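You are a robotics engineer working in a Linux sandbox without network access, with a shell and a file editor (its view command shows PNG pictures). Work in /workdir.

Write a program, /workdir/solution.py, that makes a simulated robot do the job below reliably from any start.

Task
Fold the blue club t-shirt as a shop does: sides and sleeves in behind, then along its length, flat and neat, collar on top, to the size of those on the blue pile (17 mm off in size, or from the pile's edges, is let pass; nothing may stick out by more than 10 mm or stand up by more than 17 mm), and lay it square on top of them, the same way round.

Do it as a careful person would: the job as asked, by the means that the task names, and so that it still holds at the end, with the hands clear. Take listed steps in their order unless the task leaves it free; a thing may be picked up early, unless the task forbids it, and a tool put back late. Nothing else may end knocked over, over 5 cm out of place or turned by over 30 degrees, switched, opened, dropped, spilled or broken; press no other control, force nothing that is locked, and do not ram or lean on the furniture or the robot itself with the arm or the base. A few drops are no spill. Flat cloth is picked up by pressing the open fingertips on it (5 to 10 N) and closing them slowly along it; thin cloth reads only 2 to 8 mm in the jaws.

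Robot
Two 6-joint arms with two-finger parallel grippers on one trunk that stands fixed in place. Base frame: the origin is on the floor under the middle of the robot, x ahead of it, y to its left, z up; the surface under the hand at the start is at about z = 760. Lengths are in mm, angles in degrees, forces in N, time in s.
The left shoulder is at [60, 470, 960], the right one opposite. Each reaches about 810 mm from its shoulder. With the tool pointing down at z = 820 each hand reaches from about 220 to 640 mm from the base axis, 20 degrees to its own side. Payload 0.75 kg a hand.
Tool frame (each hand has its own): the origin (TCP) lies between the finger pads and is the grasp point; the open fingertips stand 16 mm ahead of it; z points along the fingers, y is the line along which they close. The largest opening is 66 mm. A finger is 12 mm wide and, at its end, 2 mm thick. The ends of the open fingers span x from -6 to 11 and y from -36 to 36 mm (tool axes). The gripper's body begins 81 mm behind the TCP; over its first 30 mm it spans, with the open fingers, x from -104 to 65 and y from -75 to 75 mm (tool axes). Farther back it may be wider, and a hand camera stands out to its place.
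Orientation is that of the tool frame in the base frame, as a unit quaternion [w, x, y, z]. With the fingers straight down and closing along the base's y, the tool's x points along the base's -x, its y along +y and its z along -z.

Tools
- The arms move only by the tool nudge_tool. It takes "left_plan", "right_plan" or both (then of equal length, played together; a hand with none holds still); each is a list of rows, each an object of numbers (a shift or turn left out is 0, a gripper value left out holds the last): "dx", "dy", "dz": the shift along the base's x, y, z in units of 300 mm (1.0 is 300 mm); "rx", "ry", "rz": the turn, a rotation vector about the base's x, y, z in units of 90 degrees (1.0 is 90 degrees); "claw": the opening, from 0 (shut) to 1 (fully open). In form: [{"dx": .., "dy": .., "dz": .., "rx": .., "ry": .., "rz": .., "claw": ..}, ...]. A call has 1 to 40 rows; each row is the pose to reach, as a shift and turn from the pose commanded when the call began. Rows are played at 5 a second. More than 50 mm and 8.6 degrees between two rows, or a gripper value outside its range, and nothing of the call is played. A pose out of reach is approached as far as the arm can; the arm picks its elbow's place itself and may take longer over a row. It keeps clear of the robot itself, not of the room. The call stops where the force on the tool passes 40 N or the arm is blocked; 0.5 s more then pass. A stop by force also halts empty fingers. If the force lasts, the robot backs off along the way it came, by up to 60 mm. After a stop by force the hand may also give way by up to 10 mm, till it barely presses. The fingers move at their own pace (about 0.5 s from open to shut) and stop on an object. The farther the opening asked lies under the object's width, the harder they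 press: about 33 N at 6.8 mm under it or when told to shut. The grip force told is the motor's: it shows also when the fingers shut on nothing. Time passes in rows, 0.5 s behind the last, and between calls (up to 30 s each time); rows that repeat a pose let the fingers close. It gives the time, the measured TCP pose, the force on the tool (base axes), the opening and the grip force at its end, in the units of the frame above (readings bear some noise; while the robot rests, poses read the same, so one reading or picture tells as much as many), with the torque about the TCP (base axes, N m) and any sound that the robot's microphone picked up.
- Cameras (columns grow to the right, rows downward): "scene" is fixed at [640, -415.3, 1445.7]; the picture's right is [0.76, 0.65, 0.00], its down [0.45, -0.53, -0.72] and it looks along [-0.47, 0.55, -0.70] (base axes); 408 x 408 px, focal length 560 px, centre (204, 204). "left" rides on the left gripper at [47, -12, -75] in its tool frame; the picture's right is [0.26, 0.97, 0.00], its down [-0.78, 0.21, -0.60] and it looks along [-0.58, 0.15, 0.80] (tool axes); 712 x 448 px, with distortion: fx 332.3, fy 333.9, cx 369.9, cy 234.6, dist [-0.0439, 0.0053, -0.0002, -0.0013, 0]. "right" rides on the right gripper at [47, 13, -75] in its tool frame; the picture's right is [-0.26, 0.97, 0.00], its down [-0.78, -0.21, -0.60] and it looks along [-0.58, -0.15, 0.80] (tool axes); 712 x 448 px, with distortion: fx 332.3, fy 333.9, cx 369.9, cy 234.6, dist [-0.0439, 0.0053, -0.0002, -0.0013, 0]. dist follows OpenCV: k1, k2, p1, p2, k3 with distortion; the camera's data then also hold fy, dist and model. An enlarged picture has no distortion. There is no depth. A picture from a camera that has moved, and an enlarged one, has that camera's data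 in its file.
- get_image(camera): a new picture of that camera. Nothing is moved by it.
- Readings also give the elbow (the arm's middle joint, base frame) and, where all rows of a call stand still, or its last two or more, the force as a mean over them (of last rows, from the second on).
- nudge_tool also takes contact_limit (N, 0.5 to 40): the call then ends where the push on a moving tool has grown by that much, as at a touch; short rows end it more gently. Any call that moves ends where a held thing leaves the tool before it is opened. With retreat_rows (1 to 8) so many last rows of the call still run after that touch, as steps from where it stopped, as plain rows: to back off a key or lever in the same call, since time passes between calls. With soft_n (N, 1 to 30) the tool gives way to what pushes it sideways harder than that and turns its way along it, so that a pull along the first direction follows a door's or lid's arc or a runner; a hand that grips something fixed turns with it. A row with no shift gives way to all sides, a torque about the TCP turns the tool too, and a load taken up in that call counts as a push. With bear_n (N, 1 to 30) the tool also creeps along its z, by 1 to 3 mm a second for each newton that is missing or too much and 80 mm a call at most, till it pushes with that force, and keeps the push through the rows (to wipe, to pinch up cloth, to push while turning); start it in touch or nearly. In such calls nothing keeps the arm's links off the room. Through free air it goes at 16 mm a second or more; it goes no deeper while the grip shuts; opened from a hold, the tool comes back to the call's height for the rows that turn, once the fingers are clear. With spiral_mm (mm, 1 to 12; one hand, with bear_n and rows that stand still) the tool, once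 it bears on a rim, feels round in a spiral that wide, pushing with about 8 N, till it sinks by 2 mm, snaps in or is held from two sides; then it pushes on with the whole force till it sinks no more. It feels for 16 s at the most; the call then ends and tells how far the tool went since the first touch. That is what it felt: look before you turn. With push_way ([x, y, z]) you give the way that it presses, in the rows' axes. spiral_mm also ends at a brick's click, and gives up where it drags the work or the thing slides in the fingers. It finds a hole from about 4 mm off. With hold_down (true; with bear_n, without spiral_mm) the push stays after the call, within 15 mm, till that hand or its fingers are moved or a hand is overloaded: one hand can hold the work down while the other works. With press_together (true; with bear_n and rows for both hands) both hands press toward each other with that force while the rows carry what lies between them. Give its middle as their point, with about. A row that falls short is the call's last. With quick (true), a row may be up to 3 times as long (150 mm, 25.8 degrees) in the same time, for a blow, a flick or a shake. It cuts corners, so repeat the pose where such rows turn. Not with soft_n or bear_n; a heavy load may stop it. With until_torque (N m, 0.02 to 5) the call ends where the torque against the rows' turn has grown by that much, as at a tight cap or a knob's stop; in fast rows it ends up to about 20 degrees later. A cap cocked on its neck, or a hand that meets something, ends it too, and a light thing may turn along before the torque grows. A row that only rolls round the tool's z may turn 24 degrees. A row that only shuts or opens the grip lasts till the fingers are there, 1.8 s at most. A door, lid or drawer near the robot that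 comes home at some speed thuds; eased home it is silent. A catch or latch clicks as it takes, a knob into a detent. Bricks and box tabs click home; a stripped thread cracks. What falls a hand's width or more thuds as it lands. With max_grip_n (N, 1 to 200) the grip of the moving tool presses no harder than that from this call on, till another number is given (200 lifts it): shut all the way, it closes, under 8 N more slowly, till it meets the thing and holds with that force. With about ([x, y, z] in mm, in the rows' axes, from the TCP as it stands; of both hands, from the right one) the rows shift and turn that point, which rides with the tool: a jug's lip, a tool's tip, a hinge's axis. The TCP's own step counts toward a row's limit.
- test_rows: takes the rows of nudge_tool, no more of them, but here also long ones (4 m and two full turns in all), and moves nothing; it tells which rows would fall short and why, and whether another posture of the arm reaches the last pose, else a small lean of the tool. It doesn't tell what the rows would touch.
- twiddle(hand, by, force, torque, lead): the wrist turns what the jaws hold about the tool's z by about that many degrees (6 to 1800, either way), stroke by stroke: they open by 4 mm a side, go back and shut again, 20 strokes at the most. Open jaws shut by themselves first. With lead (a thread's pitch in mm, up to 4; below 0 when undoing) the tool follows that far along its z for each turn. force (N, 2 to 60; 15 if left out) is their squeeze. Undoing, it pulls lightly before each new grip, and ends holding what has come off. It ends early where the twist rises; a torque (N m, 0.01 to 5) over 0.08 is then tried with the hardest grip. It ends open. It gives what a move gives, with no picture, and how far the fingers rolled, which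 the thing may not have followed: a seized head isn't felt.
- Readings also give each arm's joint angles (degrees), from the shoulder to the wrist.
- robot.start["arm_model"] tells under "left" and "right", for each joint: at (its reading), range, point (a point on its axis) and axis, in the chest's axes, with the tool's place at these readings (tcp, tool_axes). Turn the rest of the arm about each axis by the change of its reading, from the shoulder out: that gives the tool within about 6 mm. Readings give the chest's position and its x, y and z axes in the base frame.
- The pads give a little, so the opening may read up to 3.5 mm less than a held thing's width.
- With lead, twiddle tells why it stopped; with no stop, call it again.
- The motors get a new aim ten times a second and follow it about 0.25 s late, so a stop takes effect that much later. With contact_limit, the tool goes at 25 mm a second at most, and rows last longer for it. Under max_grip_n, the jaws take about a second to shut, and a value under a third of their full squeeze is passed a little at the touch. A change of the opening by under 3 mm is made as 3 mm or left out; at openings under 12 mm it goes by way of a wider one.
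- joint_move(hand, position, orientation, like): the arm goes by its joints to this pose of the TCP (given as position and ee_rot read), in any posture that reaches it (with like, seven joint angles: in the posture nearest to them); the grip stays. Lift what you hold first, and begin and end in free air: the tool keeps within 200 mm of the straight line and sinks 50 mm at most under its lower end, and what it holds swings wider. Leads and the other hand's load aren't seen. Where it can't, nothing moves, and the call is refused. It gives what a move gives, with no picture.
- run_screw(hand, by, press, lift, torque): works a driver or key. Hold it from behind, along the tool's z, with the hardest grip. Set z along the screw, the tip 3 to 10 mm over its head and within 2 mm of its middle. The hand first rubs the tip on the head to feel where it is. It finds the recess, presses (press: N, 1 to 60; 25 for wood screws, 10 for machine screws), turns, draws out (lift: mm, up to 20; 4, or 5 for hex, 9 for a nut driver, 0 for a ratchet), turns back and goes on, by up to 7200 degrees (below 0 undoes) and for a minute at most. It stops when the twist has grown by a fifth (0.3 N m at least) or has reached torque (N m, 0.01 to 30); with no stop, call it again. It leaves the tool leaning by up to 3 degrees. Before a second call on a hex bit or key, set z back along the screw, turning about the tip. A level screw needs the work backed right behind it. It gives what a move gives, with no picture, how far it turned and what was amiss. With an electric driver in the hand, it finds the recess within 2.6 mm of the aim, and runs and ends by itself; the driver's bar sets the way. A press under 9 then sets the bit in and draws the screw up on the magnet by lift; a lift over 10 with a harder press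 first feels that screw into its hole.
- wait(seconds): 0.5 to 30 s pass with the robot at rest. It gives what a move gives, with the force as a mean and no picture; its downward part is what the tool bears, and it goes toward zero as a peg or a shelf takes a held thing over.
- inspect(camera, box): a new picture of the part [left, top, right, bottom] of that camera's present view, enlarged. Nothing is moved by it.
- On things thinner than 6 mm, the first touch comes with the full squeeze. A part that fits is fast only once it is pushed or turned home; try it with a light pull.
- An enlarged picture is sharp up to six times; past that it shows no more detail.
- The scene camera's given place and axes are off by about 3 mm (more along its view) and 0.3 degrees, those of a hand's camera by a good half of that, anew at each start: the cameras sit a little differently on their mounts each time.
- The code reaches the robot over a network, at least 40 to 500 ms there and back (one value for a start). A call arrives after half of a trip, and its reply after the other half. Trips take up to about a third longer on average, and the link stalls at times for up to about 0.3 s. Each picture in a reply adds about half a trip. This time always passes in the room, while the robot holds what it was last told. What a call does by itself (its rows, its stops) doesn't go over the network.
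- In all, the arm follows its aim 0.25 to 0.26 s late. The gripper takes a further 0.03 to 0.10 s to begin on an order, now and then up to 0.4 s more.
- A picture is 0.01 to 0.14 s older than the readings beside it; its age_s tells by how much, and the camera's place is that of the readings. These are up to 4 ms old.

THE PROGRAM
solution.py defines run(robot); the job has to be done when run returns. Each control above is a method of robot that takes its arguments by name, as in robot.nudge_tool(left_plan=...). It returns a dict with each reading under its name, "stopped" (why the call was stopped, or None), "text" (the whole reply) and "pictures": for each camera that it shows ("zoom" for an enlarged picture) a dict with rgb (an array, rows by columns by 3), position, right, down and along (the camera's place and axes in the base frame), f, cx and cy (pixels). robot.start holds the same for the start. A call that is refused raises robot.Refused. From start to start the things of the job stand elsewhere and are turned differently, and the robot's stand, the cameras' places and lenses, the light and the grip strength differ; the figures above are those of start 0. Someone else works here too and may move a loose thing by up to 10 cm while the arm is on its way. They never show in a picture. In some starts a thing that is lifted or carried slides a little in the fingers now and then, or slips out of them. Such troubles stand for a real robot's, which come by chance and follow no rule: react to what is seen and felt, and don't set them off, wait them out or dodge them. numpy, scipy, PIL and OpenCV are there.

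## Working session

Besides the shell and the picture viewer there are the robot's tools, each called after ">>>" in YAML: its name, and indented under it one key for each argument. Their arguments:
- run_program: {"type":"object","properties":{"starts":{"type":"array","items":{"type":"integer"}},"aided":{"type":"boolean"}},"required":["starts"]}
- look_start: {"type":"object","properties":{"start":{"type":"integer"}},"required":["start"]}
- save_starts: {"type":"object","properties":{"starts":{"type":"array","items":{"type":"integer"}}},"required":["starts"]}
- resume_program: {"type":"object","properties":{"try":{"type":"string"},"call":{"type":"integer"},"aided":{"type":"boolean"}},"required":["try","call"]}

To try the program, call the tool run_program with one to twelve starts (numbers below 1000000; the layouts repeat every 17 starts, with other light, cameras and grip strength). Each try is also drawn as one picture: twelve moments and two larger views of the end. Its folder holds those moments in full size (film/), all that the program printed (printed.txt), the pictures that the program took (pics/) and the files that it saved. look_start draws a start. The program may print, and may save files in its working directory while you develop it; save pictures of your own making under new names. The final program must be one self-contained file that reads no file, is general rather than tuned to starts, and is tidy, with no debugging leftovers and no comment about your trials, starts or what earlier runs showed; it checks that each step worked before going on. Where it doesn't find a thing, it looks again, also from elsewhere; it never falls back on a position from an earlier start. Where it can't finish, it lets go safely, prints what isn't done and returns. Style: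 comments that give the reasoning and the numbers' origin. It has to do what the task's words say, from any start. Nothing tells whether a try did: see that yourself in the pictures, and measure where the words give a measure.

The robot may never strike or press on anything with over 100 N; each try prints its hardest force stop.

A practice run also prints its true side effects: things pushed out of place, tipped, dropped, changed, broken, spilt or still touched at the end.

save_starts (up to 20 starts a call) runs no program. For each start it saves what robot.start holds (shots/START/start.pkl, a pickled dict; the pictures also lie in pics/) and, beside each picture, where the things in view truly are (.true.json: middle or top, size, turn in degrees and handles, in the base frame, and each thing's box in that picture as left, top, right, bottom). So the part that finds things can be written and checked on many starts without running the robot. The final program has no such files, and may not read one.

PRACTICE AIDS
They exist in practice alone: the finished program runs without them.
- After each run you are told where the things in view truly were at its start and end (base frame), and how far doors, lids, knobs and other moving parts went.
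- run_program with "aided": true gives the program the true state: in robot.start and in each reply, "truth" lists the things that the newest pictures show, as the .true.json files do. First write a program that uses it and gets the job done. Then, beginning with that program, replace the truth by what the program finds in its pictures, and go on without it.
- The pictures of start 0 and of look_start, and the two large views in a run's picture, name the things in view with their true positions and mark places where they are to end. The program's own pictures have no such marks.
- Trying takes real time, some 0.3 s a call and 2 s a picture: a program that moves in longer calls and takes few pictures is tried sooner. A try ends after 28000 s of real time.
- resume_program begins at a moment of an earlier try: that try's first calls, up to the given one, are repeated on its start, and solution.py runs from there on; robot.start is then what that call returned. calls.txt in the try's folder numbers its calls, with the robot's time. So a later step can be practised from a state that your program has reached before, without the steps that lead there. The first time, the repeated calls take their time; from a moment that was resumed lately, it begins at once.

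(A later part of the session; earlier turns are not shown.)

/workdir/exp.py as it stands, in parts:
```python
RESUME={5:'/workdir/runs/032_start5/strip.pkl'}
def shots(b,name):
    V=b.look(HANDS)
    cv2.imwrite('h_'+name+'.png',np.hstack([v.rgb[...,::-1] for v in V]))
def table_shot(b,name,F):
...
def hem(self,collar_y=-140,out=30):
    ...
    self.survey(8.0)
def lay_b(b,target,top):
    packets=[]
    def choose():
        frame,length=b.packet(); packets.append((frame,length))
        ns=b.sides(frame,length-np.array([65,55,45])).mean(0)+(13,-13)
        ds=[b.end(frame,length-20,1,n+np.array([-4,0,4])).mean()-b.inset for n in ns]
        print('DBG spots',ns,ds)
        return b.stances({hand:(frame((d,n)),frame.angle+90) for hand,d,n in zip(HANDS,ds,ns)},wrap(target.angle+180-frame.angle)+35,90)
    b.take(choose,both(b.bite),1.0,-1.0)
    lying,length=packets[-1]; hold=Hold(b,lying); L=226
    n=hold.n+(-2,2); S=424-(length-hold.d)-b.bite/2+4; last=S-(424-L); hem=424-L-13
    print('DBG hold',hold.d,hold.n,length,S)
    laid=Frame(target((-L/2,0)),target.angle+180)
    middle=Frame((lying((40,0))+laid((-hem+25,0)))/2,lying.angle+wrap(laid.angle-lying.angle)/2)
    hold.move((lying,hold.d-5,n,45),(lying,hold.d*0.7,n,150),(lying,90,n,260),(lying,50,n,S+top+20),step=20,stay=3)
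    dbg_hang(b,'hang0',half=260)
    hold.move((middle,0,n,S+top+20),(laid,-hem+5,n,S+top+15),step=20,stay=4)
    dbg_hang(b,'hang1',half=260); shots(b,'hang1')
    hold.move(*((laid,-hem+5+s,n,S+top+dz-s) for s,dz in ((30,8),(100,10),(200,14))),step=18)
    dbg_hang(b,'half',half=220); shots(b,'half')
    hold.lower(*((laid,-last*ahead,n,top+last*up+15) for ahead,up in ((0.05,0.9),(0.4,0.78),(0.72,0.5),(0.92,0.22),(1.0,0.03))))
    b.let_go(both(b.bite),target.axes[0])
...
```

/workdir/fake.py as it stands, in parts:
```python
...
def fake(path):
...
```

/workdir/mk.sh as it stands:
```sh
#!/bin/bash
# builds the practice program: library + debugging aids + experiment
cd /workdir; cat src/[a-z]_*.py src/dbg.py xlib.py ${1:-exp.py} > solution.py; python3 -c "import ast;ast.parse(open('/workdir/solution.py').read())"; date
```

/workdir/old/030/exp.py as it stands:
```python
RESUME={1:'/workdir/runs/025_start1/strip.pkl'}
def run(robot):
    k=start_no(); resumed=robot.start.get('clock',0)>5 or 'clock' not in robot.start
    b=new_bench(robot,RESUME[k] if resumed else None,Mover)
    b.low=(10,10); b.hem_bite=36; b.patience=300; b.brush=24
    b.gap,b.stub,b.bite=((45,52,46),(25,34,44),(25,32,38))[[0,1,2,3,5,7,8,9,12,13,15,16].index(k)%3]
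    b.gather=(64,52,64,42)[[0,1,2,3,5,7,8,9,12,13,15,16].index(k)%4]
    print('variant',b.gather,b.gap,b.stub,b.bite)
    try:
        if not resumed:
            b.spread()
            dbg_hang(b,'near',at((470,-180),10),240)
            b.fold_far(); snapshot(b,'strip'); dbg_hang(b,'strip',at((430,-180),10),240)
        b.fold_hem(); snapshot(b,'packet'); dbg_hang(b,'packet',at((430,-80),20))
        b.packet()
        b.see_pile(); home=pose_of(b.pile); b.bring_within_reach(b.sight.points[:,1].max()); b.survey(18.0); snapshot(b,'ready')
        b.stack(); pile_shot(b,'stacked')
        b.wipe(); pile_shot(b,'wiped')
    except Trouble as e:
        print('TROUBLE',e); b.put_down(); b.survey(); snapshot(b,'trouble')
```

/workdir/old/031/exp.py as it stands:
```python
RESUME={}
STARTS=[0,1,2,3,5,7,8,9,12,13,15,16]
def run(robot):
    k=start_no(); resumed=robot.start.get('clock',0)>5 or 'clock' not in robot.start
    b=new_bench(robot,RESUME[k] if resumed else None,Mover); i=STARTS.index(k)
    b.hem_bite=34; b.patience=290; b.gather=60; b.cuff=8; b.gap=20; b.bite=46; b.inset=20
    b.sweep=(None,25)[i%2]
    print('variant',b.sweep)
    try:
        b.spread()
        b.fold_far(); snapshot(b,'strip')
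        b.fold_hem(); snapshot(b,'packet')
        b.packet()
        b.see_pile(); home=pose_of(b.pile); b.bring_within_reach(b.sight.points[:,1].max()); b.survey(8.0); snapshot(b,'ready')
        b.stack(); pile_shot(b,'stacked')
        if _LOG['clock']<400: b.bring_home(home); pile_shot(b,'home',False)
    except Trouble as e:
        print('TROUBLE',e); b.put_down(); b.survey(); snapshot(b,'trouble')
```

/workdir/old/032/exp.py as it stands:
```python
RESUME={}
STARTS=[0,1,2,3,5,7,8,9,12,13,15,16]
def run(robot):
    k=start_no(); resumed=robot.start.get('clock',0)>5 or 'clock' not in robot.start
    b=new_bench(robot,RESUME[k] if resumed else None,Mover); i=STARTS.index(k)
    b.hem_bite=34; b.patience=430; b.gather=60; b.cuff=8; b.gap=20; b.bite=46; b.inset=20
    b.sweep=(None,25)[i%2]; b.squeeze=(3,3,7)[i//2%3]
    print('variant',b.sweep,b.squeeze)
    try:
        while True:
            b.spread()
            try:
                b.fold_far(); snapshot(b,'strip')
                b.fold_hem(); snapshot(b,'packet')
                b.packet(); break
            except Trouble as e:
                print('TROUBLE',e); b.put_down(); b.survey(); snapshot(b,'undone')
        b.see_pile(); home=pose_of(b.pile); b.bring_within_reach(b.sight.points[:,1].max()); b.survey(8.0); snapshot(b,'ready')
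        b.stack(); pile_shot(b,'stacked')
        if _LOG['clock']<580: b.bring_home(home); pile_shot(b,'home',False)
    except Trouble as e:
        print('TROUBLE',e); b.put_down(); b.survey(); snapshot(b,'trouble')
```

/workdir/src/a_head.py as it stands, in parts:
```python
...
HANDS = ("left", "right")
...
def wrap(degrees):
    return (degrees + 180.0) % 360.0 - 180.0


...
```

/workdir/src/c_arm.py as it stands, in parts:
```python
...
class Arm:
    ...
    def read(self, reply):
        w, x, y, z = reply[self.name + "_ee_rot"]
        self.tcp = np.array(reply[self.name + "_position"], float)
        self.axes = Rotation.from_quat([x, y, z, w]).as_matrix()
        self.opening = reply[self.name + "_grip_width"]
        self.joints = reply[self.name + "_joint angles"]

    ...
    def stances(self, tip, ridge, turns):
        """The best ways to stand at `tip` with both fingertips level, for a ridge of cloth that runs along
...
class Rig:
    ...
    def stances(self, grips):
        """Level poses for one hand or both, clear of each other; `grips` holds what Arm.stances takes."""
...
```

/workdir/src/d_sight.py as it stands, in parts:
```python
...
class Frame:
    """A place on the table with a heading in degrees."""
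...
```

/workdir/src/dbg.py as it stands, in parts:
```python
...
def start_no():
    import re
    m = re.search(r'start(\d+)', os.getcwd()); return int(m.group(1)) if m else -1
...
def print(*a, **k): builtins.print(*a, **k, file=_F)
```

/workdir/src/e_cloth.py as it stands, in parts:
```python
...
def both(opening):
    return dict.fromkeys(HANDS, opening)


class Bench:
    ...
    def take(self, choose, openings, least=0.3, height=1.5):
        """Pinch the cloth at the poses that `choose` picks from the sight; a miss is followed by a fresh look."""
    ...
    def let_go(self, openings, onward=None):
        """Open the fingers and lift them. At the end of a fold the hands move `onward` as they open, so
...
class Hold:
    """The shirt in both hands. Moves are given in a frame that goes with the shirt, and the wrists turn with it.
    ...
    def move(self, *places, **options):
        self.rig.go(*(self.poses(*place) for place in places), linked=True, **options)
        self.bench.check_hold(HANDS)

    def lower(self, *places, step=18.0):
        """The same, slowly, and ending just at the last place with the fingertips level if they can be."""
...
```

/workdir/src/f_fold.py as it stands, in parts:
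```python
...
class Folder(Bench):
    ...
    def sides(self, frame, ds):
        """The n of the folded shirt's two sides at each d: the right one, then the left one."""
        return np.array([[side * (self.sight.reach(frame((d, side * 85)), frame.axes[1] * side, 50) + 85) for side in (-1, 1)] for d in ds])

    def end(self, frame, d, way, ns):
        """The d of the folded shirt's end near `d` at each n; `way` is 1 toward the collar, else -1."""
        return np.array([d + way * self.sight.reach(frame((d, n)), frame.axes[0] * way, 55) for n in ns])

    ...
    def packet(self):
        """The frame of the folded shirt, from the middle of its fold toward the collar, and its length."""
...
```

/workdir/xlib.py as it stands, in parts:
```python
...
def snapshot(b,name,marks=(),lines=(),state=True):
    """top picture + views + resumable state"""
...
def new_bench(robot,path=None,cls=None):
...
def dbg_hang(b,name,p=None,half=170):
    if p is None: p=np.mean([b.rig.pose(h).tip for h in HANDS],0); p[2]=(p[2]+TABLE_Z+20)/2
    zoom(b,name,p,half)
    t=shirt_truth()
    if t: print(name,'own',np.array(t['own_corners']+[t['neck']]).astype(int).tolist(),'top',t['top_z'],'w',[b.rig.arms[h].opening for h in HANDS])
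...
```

```bash
cd /workdir && cat fake.py t20.py; cat crop.py; cat mont.py
```

```text
# offline: a perfect robot, to check paths
exec(open('off.py').read())
exec(open('src/dbg.py').read().split('import builtins')[0]); exec(open('xlib.py').read())
class Fake:
    Refused=Exception
        d=pickle.load(open(path,'rb')); s.st={'clock':0,'text':'','stopped':None}
        for h in HANDS:
            a=d['arms'][h]; s.put(h,a['tcp'],a['axes'],66)
        s.start=dict(s.st); s.rows=0
    def put(s,h,p,ax,w):
        x,y,z,q=Rotation.from_matrix(ax).as_quat(); s.st.update({h+'_position':np.round(p,1).tolist(),h+'_ee_rot':[q,x,y,z],h+'_grip_width':w,h+'_joint angles':[0]*7,h+'_ft_force':0})
    def nudge_tool(s,**k):
        worst={}; T={}
        for h in HANDS:
            if h+'_plan' in k:
                a=B.rig.arms[h]; T[h]=[]
                for r in k[h+'_plan']:
                    p=a.aim.tip+300*np.array([r['dx'],r['dy'],r['dz']]); ax=rot(np.array([r['rx'],r['ry'],r['rz']])*np.pi/2)@a.aim.axes
                    T[h].append((p+ax@TIP,ax)); worst[h]=min(worst.get(h,99),round(float(a.spare(p+ax@TIP,ax[None])[0]),1))
                w=r.get('claw'); s.put(h,p,ax,s.st[h+'_grip_width'] if w is None else max(w*66,3))
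        g=min(gaps(l[0],l[1][None],r[0],r[1][None])[0,0] for l,r in zip(T['left'],T['right'])) if len(T)==2 else 999
        n=len(next(iter(T.values()))); s.st['clock']+=0.2*n+0.7
        s.st['text']='spare %s gap %d '%(worst,g)+' '.join('%s f%d l%d'%(h[0],Pose(*T[h][-1]).facing(),np.degrees(np.arccos(min(1,-T[h][-1][1][2,2])))) for h in T)
        return dict(s.st)
def fake(path):
    global B,PLAY,dbg_hang,snapshot,dump_views
    PLAY=PLAY*0; dump_views=dbg_hang=snapshot=lambda *a,**k:None
    B=b=new_bench(Fake(path),path,Mover)
    for a in b.rig.arms.values(): a.sightings=[]; a.offset=a.rest=np.zeros(6); a.strain=np.zeros(3); a.aim=Pose(a.tcp,a.axes)
    b.rig.look=lambda h:b.sight.views[0]; b.squeeze=3; Sight.agrees=lambda *a:True
    b.survey=lambda *a:b.rig.go(outlook(OVER_SHIRT,0.9*max(0.0,b.edge-240)))
    b.hem_bite=34; b.inset=20; b.bite=46; b.gap=20; b.gather=60; b.cuff=8; b.sweep=25; b.look=lambda h:[]
    return b
exec(open('fake.py').read()); exec(open('exp.py').read())
b=fake('runs/032_start5/strip.pkl'); shots=lambda *a:None
b.bite=46; b.sweep=20; b.length=228; b.slid=lambda f,*a:f
hem(b)
# crop.py NAME RUN x0 x1 y0 y1 scale starts... : fine top views, brightened
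exec(open('off.py').read())
def fine(V,x0,x1,y0,y1,k=2.0,h=10):
    X,Y=np.meshgrid(np.arange(x1,x0,-1/k),np.arange(y1,y0,-1/k),indexing='ij'); P=np.dstack([X,Y,X*0+TABLE_Z+h]).astype(np.float32)
    tot=0; W=0
    for v in V:
        uv=np.ascontiguousarray(v.project(P),np.float32); c=cv2.remap(v.rgb,uv,None,cv2.INTER_CUBIC); s=cv2.remap(v.clear*255,uv,None,cv2.INTER_LINEAR)>250
        w=s/np.linalg.norm(P-v.place,axis=2)**40*1e100; tot=tot+c*w[...,None]; W=W+w
    im=tot/(W[...,None]+1e-300); b=im[...,2]>1.5*im[...,0]
    g=190/np.percentile(im[...,2][b],90) if b.sum()>100 else 1
    return np.ascontiguousarray(np.clip(im*g,0,255).astype(np.uint8)[...,::-1])
if __name__=='__main__':
    name,run=sys.argv[1:3]; dx0,dx1,y0,y1,k,cols=map(float,sys.argv[3:9]); ims=[]
    for s in sys.argv[9:]:
        fs=sorted(glob.glob(f'runs/{run}_start{s}/{name}.views'))
        if not fs: continue
        V,T,e=load(fs[-1]); x1=e['edge']+dx1; im=fine(V,e['edge']+dx0,x1,y0,y1,k)
        if T:
          for j,p in enumerate(corners(T)): cv2.circle(im,(int((y1-p[1])*k),int((x1-p[0])*k)),4,[(0,255,0),(0,255,255),(255,0,255),(255,255,0),(255,255,255)][j],-1)
        cv2.putText(im,f'{s} {os.path.basename(fs[-1])[:-6]}',(4,18),0,0.6,(0,255,255),2); ims.append(im)
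    mont(ims,'v/m.png',int(cols),ims[0].shape[0])
import sys,cv2,numpy as np,os
def mont(files,out,cols=2,h=448):
    ims=[]
    for f in files:
        i=cv2.imread(f) if isinstance(f,str) else f
        i=cv2.resize(i,(int(i.shape[1]*h/i.shape[0]),h),interpolation=cv2.INTER_AREA if i.shape[0]>h else cv2.INTER_LINEAR)
        if isinstance(f,str): cv2.putText(i,os.path.basename(f)[:-4],(4,16),0,0.5,(0,255,255),1)
        ims.append(i)
    w=max(i.shape[1] for i in ims)
    ims=[np.pad(i,((0,0),(0,w-i.shape[1]),(0,0))) for i in ims]
    while len(ims)%cols: ims.append(ims[0]*0)
    cv2.imwrite(out,np.vstack([np.hstack(ims[k:k+cols]) for k in range(0,len(ims),cols)]))
if __name__=='__main__':
    mont(sys.argv[3:],'v/m.png',int(sys.argv[1]),int(sys.argv[2]))
```

```bash
cd /workdir && cp exp.py old/exp_037.py && python3 - <<'E'
s=open('exp.py').read()
i=s.index('def lay_b')
s=s[:i]+'''def lay_h(b,target,top):
    packets=[]
    def choose():
        frame,length=b.packet(); packets.append((frame,length))
        ns=b.sides(frame,(20,30,40)).mean(0)+(18,-18)
        ds=[b.end(frame,0,-1,n+np.array([-4,0,4])).mean()+b.inset for n in ns]
        print('DBG spots',ns,ds)
        return b.stances({hand:(frame((d,n)),frame.angle+90) for hand,d,n in zip(HANDS,ds,ns)},wrap(target.angle+180-frame.angle)+35,90)
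    b.take(choose,both(b.bite),1.0,1.0)
    lying,length=packets[-1]; hold=Hold(b,lying)
    n=hold.n+(-2,2); S=length-8
    print('DBG hold',hold.d,hold.n,length,S)
    laid=Frame(target((-100,0)),target.angle+180)
    middle=Frame((lying((0.6*S,0))+laid((-S-20,0)))/2,lying.angle+wrap(laid.angle-lying.angle)/2)
    hold.move((lying,hold.d,n,45),(lying,0.2*S,n,0.6*S),(lying,0.45*S,n,0.9*S),(lying,0.6*S,n,S+top+20),step=22,stay=1)
    dbg_hang(b,'hang0')
    hold.move((middle,0,n,S+top+20),(laid,-S-20,n,S+top+14),step=22,stay=2)
    dbg_hang(b,'hang1'); shots(b,'hang1')
    hold.lower(*((laid,-S-20+(S+20)*ahead,n,top+S*up+15) for ahead,up in ((0.15,0.89),(0.38,0.72),(0.62,0.48),(0.85,0.2),(1.0,0.0))))
    b.let_go(both(b.bite),laid.axes[0])
def run(robot):
    k=start_no()
    b=new_bench(robot,RESUME[k],Mover)
    b.hem_bite=34; b.bite=40; b.inset=12; b.sweep=None; b.squeeze=200; b.gap=40
    try:
        F=Frame((410,20),0)
        hem(b,-160,0); snapshot(b,'packet'); b.sweep=4; lay_h(b,F,0); table_shot(b,'stacked',F)
    except Trouble as e:
        print('TROUBLE',e)
'''
open('exp.py','w').write(s)
E
cat > t21.py <<'E'
exec(open('fake.py').read()); exec(open('exp.py').read())
b=fake('runs/036_start5/packet.pkl'); shots=lambda *a:None
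b.bite=40; b.inset=12; b.sweep=4
lay_h(b,Frame((410,20),0),0)
E
python3 t21.py 2>&1 | cut -c1-250; ./mk.sh
```

```text
DBG packet [398.1 -60.5] -100 width [199.  191.5 195.  193.  191.5 184. ] fold [ -98.5 -102.5 -104.5 -105.5 -113. ] collar [ 99.5 108.  105.  102.5  99.5  98.   97.5  97.5  98.5 101.  104.  109.5  97.5]
DBG spots [-80.2  81.5] [np.float64(17.333333333333332), np.float64(9.5)]
   #98 t=3.7 real=0 n=15  l:[327.3, 41.5, 849.1] w=66.0 F=0 r:[492.3, 16.7, 850.8] w=66.0 F=0 spare {'left': 3.2, 'right': 0.2} gap 18 l f-15 l37 r f24 l20
   #99 t=4.800000000000001 real=0 n=2  l:[327.7, 41.5, 801.4] w=40.0 F=0 r:[492.5, 16.9, 802.9] w=40.0 F=0 spare {'left': 2.8, 'right': 0.4} gap 14 l f-15 l36 r f24 l19
   #100 t=5.9 real=0 n=2  l:[327.8, 41.3, 795.5] w=40.0 F=0 r:[492.5, 16.9, 796.9] w=40.0 F=0 spare {'left': 4.0, 'right': 0.2} gap 14 l f-15 l35 r f24 l19
   #101 t=7.0 real=0 n=2  l:[327.9, 41.1, 775.7] w=40.0 F=0 r:[492.4, 16.9, 777.1] w=40.0 F=0 spare {'left': 4.4, 'right': -0.3} gap 12 l f-15 l34 r f24 l18
   #102 t=7.9 real=0 n=1 {'max_grip_n': 3} l:[327.9, 41.1, 775.7] w=3 F=0 r:[492.4, 16.9, 777.1] w=3 F=0 spare {'left': 4.6, 'right': -0.3} gap 12 l f-15 l34 r f24 l18
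DBG pinch {'left': (array([-0.1,  0.2,  1.1]), 3, -15, 36), 'right': (array([-0.3, -0.3,  1.2]), 3, 25, 20)}
DBG hold [17.2  9.8] [-80.3  81.3] 213.8846153846154 205.8846153846154
   #103 t=11.4 real=0 n=14  l:[311.8, -61.2, 1001.6] w=3 F=0 r:[477.4, -94.6, 1002.1] w=3 F=0 spare {'left': 4.7, 'right': 0.3} gap 14 l f-17 l21 r f24 l7
   #104 t=15.3 real=0 n=16  l:[532.1, 102.5, 995.7] w=3 F=0 r:[533.0, -69.0, 994.7] w=3 F=0 spare {'left': 0.6, 'right': 0.1} gap 14 l f-93 l15 r f-55 l21
   #105 t=20.0 real=0 n=20  l:[310.1, 103.1, 791.2] w=3 F=0 r:[312.7, -67.1, 790.5] w=3 F=0 spare {'left': 1.5, 'right': 0.2} gap 15 l f-95 l12 r f-54 l8
DBG lowered {'left': (array([ 0., -0.,  0.]), 3, -95, 12), 'right': (array([0., 0., 0.]), 3, -55, 8)}
   #106 t=20.9 real=0 n=1  l:[310.1, 103.1, 791.2] w=13.0 F=0 r:[312.7, -67.1, 790.5] w=13.0 F=0 spare {'left': 18.0, 'right': 25.1} gap 15 l f-95 l12 r f-54 l8
   #107 t=22.2 real=0 n=3  l:[292.1, 103.1, 793.0] w=40.0 F=0 r:[294.7, -67.1, 792.3] w=40.0 F=0 spare {'left': 16.7, 'right': 25.9} gap 15 l f-95 l12 r f-54 l8
   #108 t=23.5 real=0 n=3  l:[292.1, 103.1, 883.0] w=40.0 F=0 r:[294.7, -67.1, 882.3] w=40.0 F=0 spare {'left': 21.2, 'right': 24.2} gap 15 l f-95 l12 r f-54 l7
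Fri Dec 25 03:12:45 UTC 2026
```

>>> resume_program:
  try: "032_start5"
  call: 77
  aided: true

```text
start 5: the program ran to its end; ended at 269 s after 44 calls; force stops 0; side effects: none; picture: runs/038_start5/film.png
truly, at the start (base frame, mm): blue club t-shirt middle [409.0, 146.0, 782.0], its own corners (two of the hem, then the upper outer ends) [[457.0, 174.0, 763.0], [406.0, 140.0, 762.0], [371.0, 204.0, 761.0], [464.0, 36.0, 762.0]], the middle of its top edge [367.0, 107.0, 762.0], 22% lying open; folded club t-shirt middle [492.0, 453.0, 791.0], turned -86.0 degrees; folded club t-shirt middle [504.0, 459.0, 770.0], turned -89.0 degrees
truly, at the end (base frame, mm): blue club t-shirt middle [364.0, 11.0, 776.0], its own corners (two of the hem, then the upper outer ends) [[437.0, 53.0, 766.0], [390.0, -66.0, 762.0], [396.0, 4.0, 764.0], [445.0, 29.0, 772.0]], the middle of its top edge [490.0, 7.0, 762.0], 32% lying open
```

```bash
cd /workdir; R=runs/038_start5; python3 mont.py 3 450 $R/packet.png $R/z_hang0.png $R/z_hang1.png $R/stacked.png $R/stacked_side.png $R/h_hang1.png; grep -v '^   #' $R/log.txt | cut -c1-400
```

```text
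DBG strip [379.1   1.7] 273 widths [163.  178.  182.5 182.5 190.  193.  183. ] hem [-4.  -0.5 -2.   1.   2.5] collar [404.  412.5 414.5 415.  414.5 416.5 420.5 425.  434.  423.5 414.5]
DBG pinch {'left': (array([ 1.9, -1. ,  5.7]), 2.4, -177, 16), 'right': (array([-2.4, -1.5,  4.2]), 2.4, 3, 8)}
DBG hem hold [11.1 14.9] [-65.7  67.2] laid [379.1 259.5] 272.82087844004343 top 418.0967741935484
DBG slid [  3. -18.] 2.9426432
DBG lowered {'left': (array([ 1.7,  0.1, -4.8]), 2.4, 158, 24), 'right': (array([-3.8, -3.5, -3.6]), 2.4, 3, 0)}
packet truth [[349.0, -139.0, 782.0], [416.0, -131.0, 767.0], [362.0, -65.0, 780.0], [359.0, -104.0, 769.0], [377.0, -163.0, 762.0]] top 801.0 open 0.28
state packet after call 95
DBG packet [378.8 -58.8] -92 width [193.  190.  193.  196.  193.5 187. ] fold [-102.5 -108.  -106.  -107.  -111. ] collar [109.  116.  109.5 107.5 106.  105.5 105.  106.5 108.  110.5 114.  116.5 103. ]
DBG spots [-78.5  76.7] [np.float64(14.333333333333334), np.float64(17.333333333333332)]
DBG pinch {'left': (array([-0.2, -3.2,  7.5]), 5.7, -2, 8), 'right': (array([-0.2,  6.6, 10.1]), 5.1, 113, 40)}
DBG hold [17.5 10.8] [-78.6  76.3] 223.30769230769232 215.30769230769232
hang0 own [[360, -115, 825], [461, -119, 866], [387, -120, 878], [381, -84, 849], [418, -87, 801]] top 1013.0 w [5.4, 4.6]
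hang1 own [[519, 65, 807], [518, -57, 826], [510, 23, 835], [551, 47, 828], [549, 27, 774]] top 1004.0 w [5.4, 4.3]
DBG lowered {'left': (array([-2.2,  2.1, -0.7]), 5.4, -90, 20), 'right': (array([0.6, 0.2, 6.5]), 4.3, 25, 8)}
stacked corners [[-142.0, -96.0], [56.0, -108.0], [73.0, 92.0], [-125.0, 89.0]] own [[27.0, 33.0], [-20.0, -86.0], [-14.0, -16.0], [35.0, 9.0]] neck [ 80. -13.] top 814.0
```

View /workdir/v/m.png

```text
read_image /workdir/v/m.png failed: ret.returncode=1, ret.stderr=b'convert: the picture is 4290x900 pixels; each side may be at most 4096\n'
```

```bash
cd /workdir && R=runs/038_start5; python3 mont.py 3 450 $R/packet.png $R/z_hang0.png $R/z_hang1.png $R/stacked.png $R/stacked_side.png; cp v/m.png v/a.png; python3 mont.py 1 450 $R/h_hang1.png
```

```text
(no output)
```

View /workdir/v/a.png

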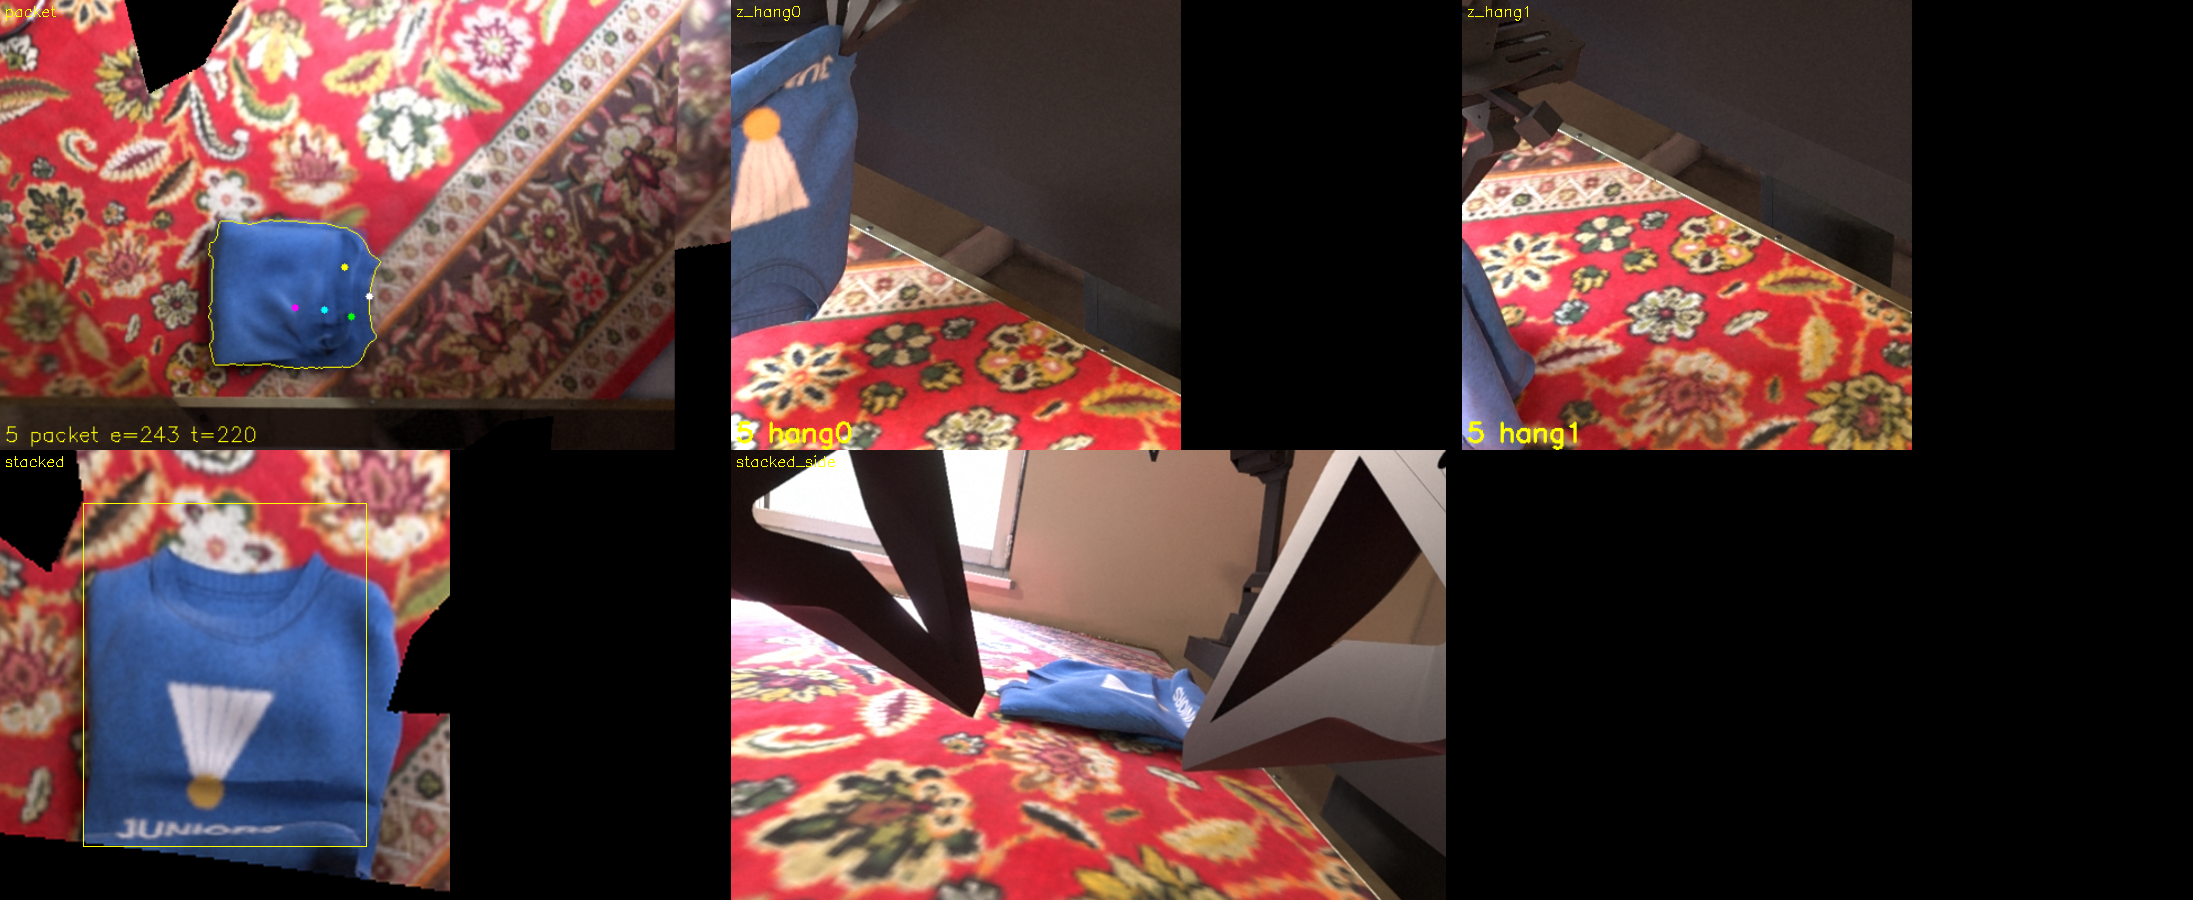

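View /workdir/v/m.png

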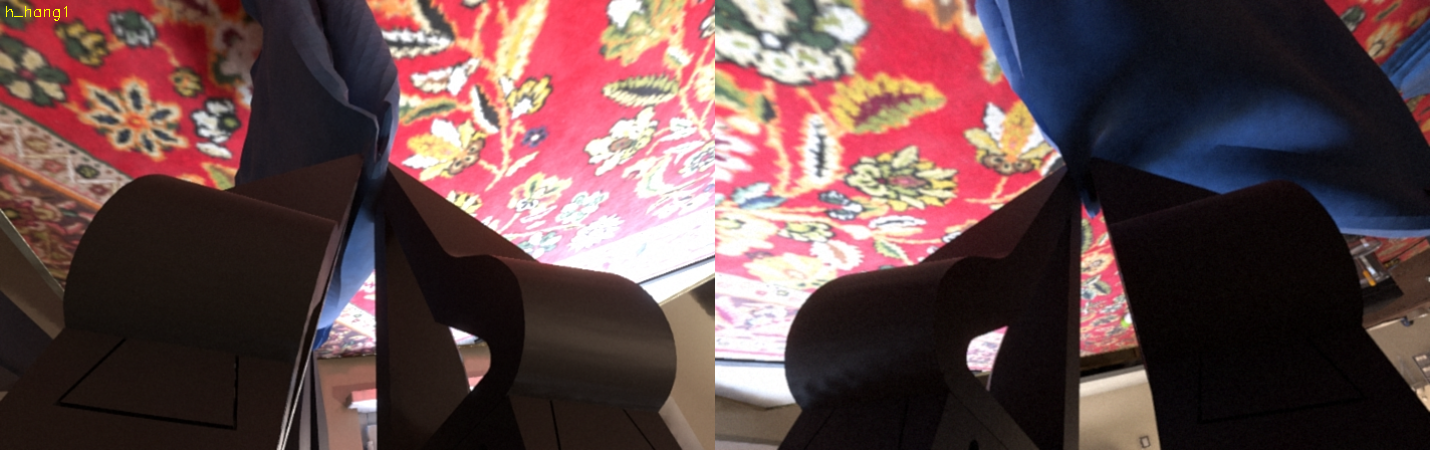

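```bash
cd /workdir && R=runs/038_start5; ls $R/film $R/pics | tail -40; python3 -c "
import cv2
im=cv2.imread('$R/stacked_side.png'); cv2.imwrite('v/a.png',cv2.resize(im[150:350,220:520],None,fx=4,fy=4,interpolation=cv2.INTER_CUBIC))"
cp exp.py old/exp_038.py
```

```text
08_255s.png
09_269s.png
10_269s.png
11_269s.png

runs/038_start5/pics:
100_right.json
100_right.png
102_left.json
102_left.png
103_right.json
103_right.png
111_left.json
111_left.png
112_right.json
112_right.png
119_left.json
119_left.png
120_right.json
120_right.png
123_left.json
123_left.png
124_right.json
124_right.png
130_scene.json
130_scene.png
131_zoom.json
131_zoom.png
133_scene.json
133_scene.png
134_zoom.json
134_zoom.png
135_left.json
135_left.png
136_right.json
136_right.png
145_left.json
145_left.png
147_left.json
147_left.png
```

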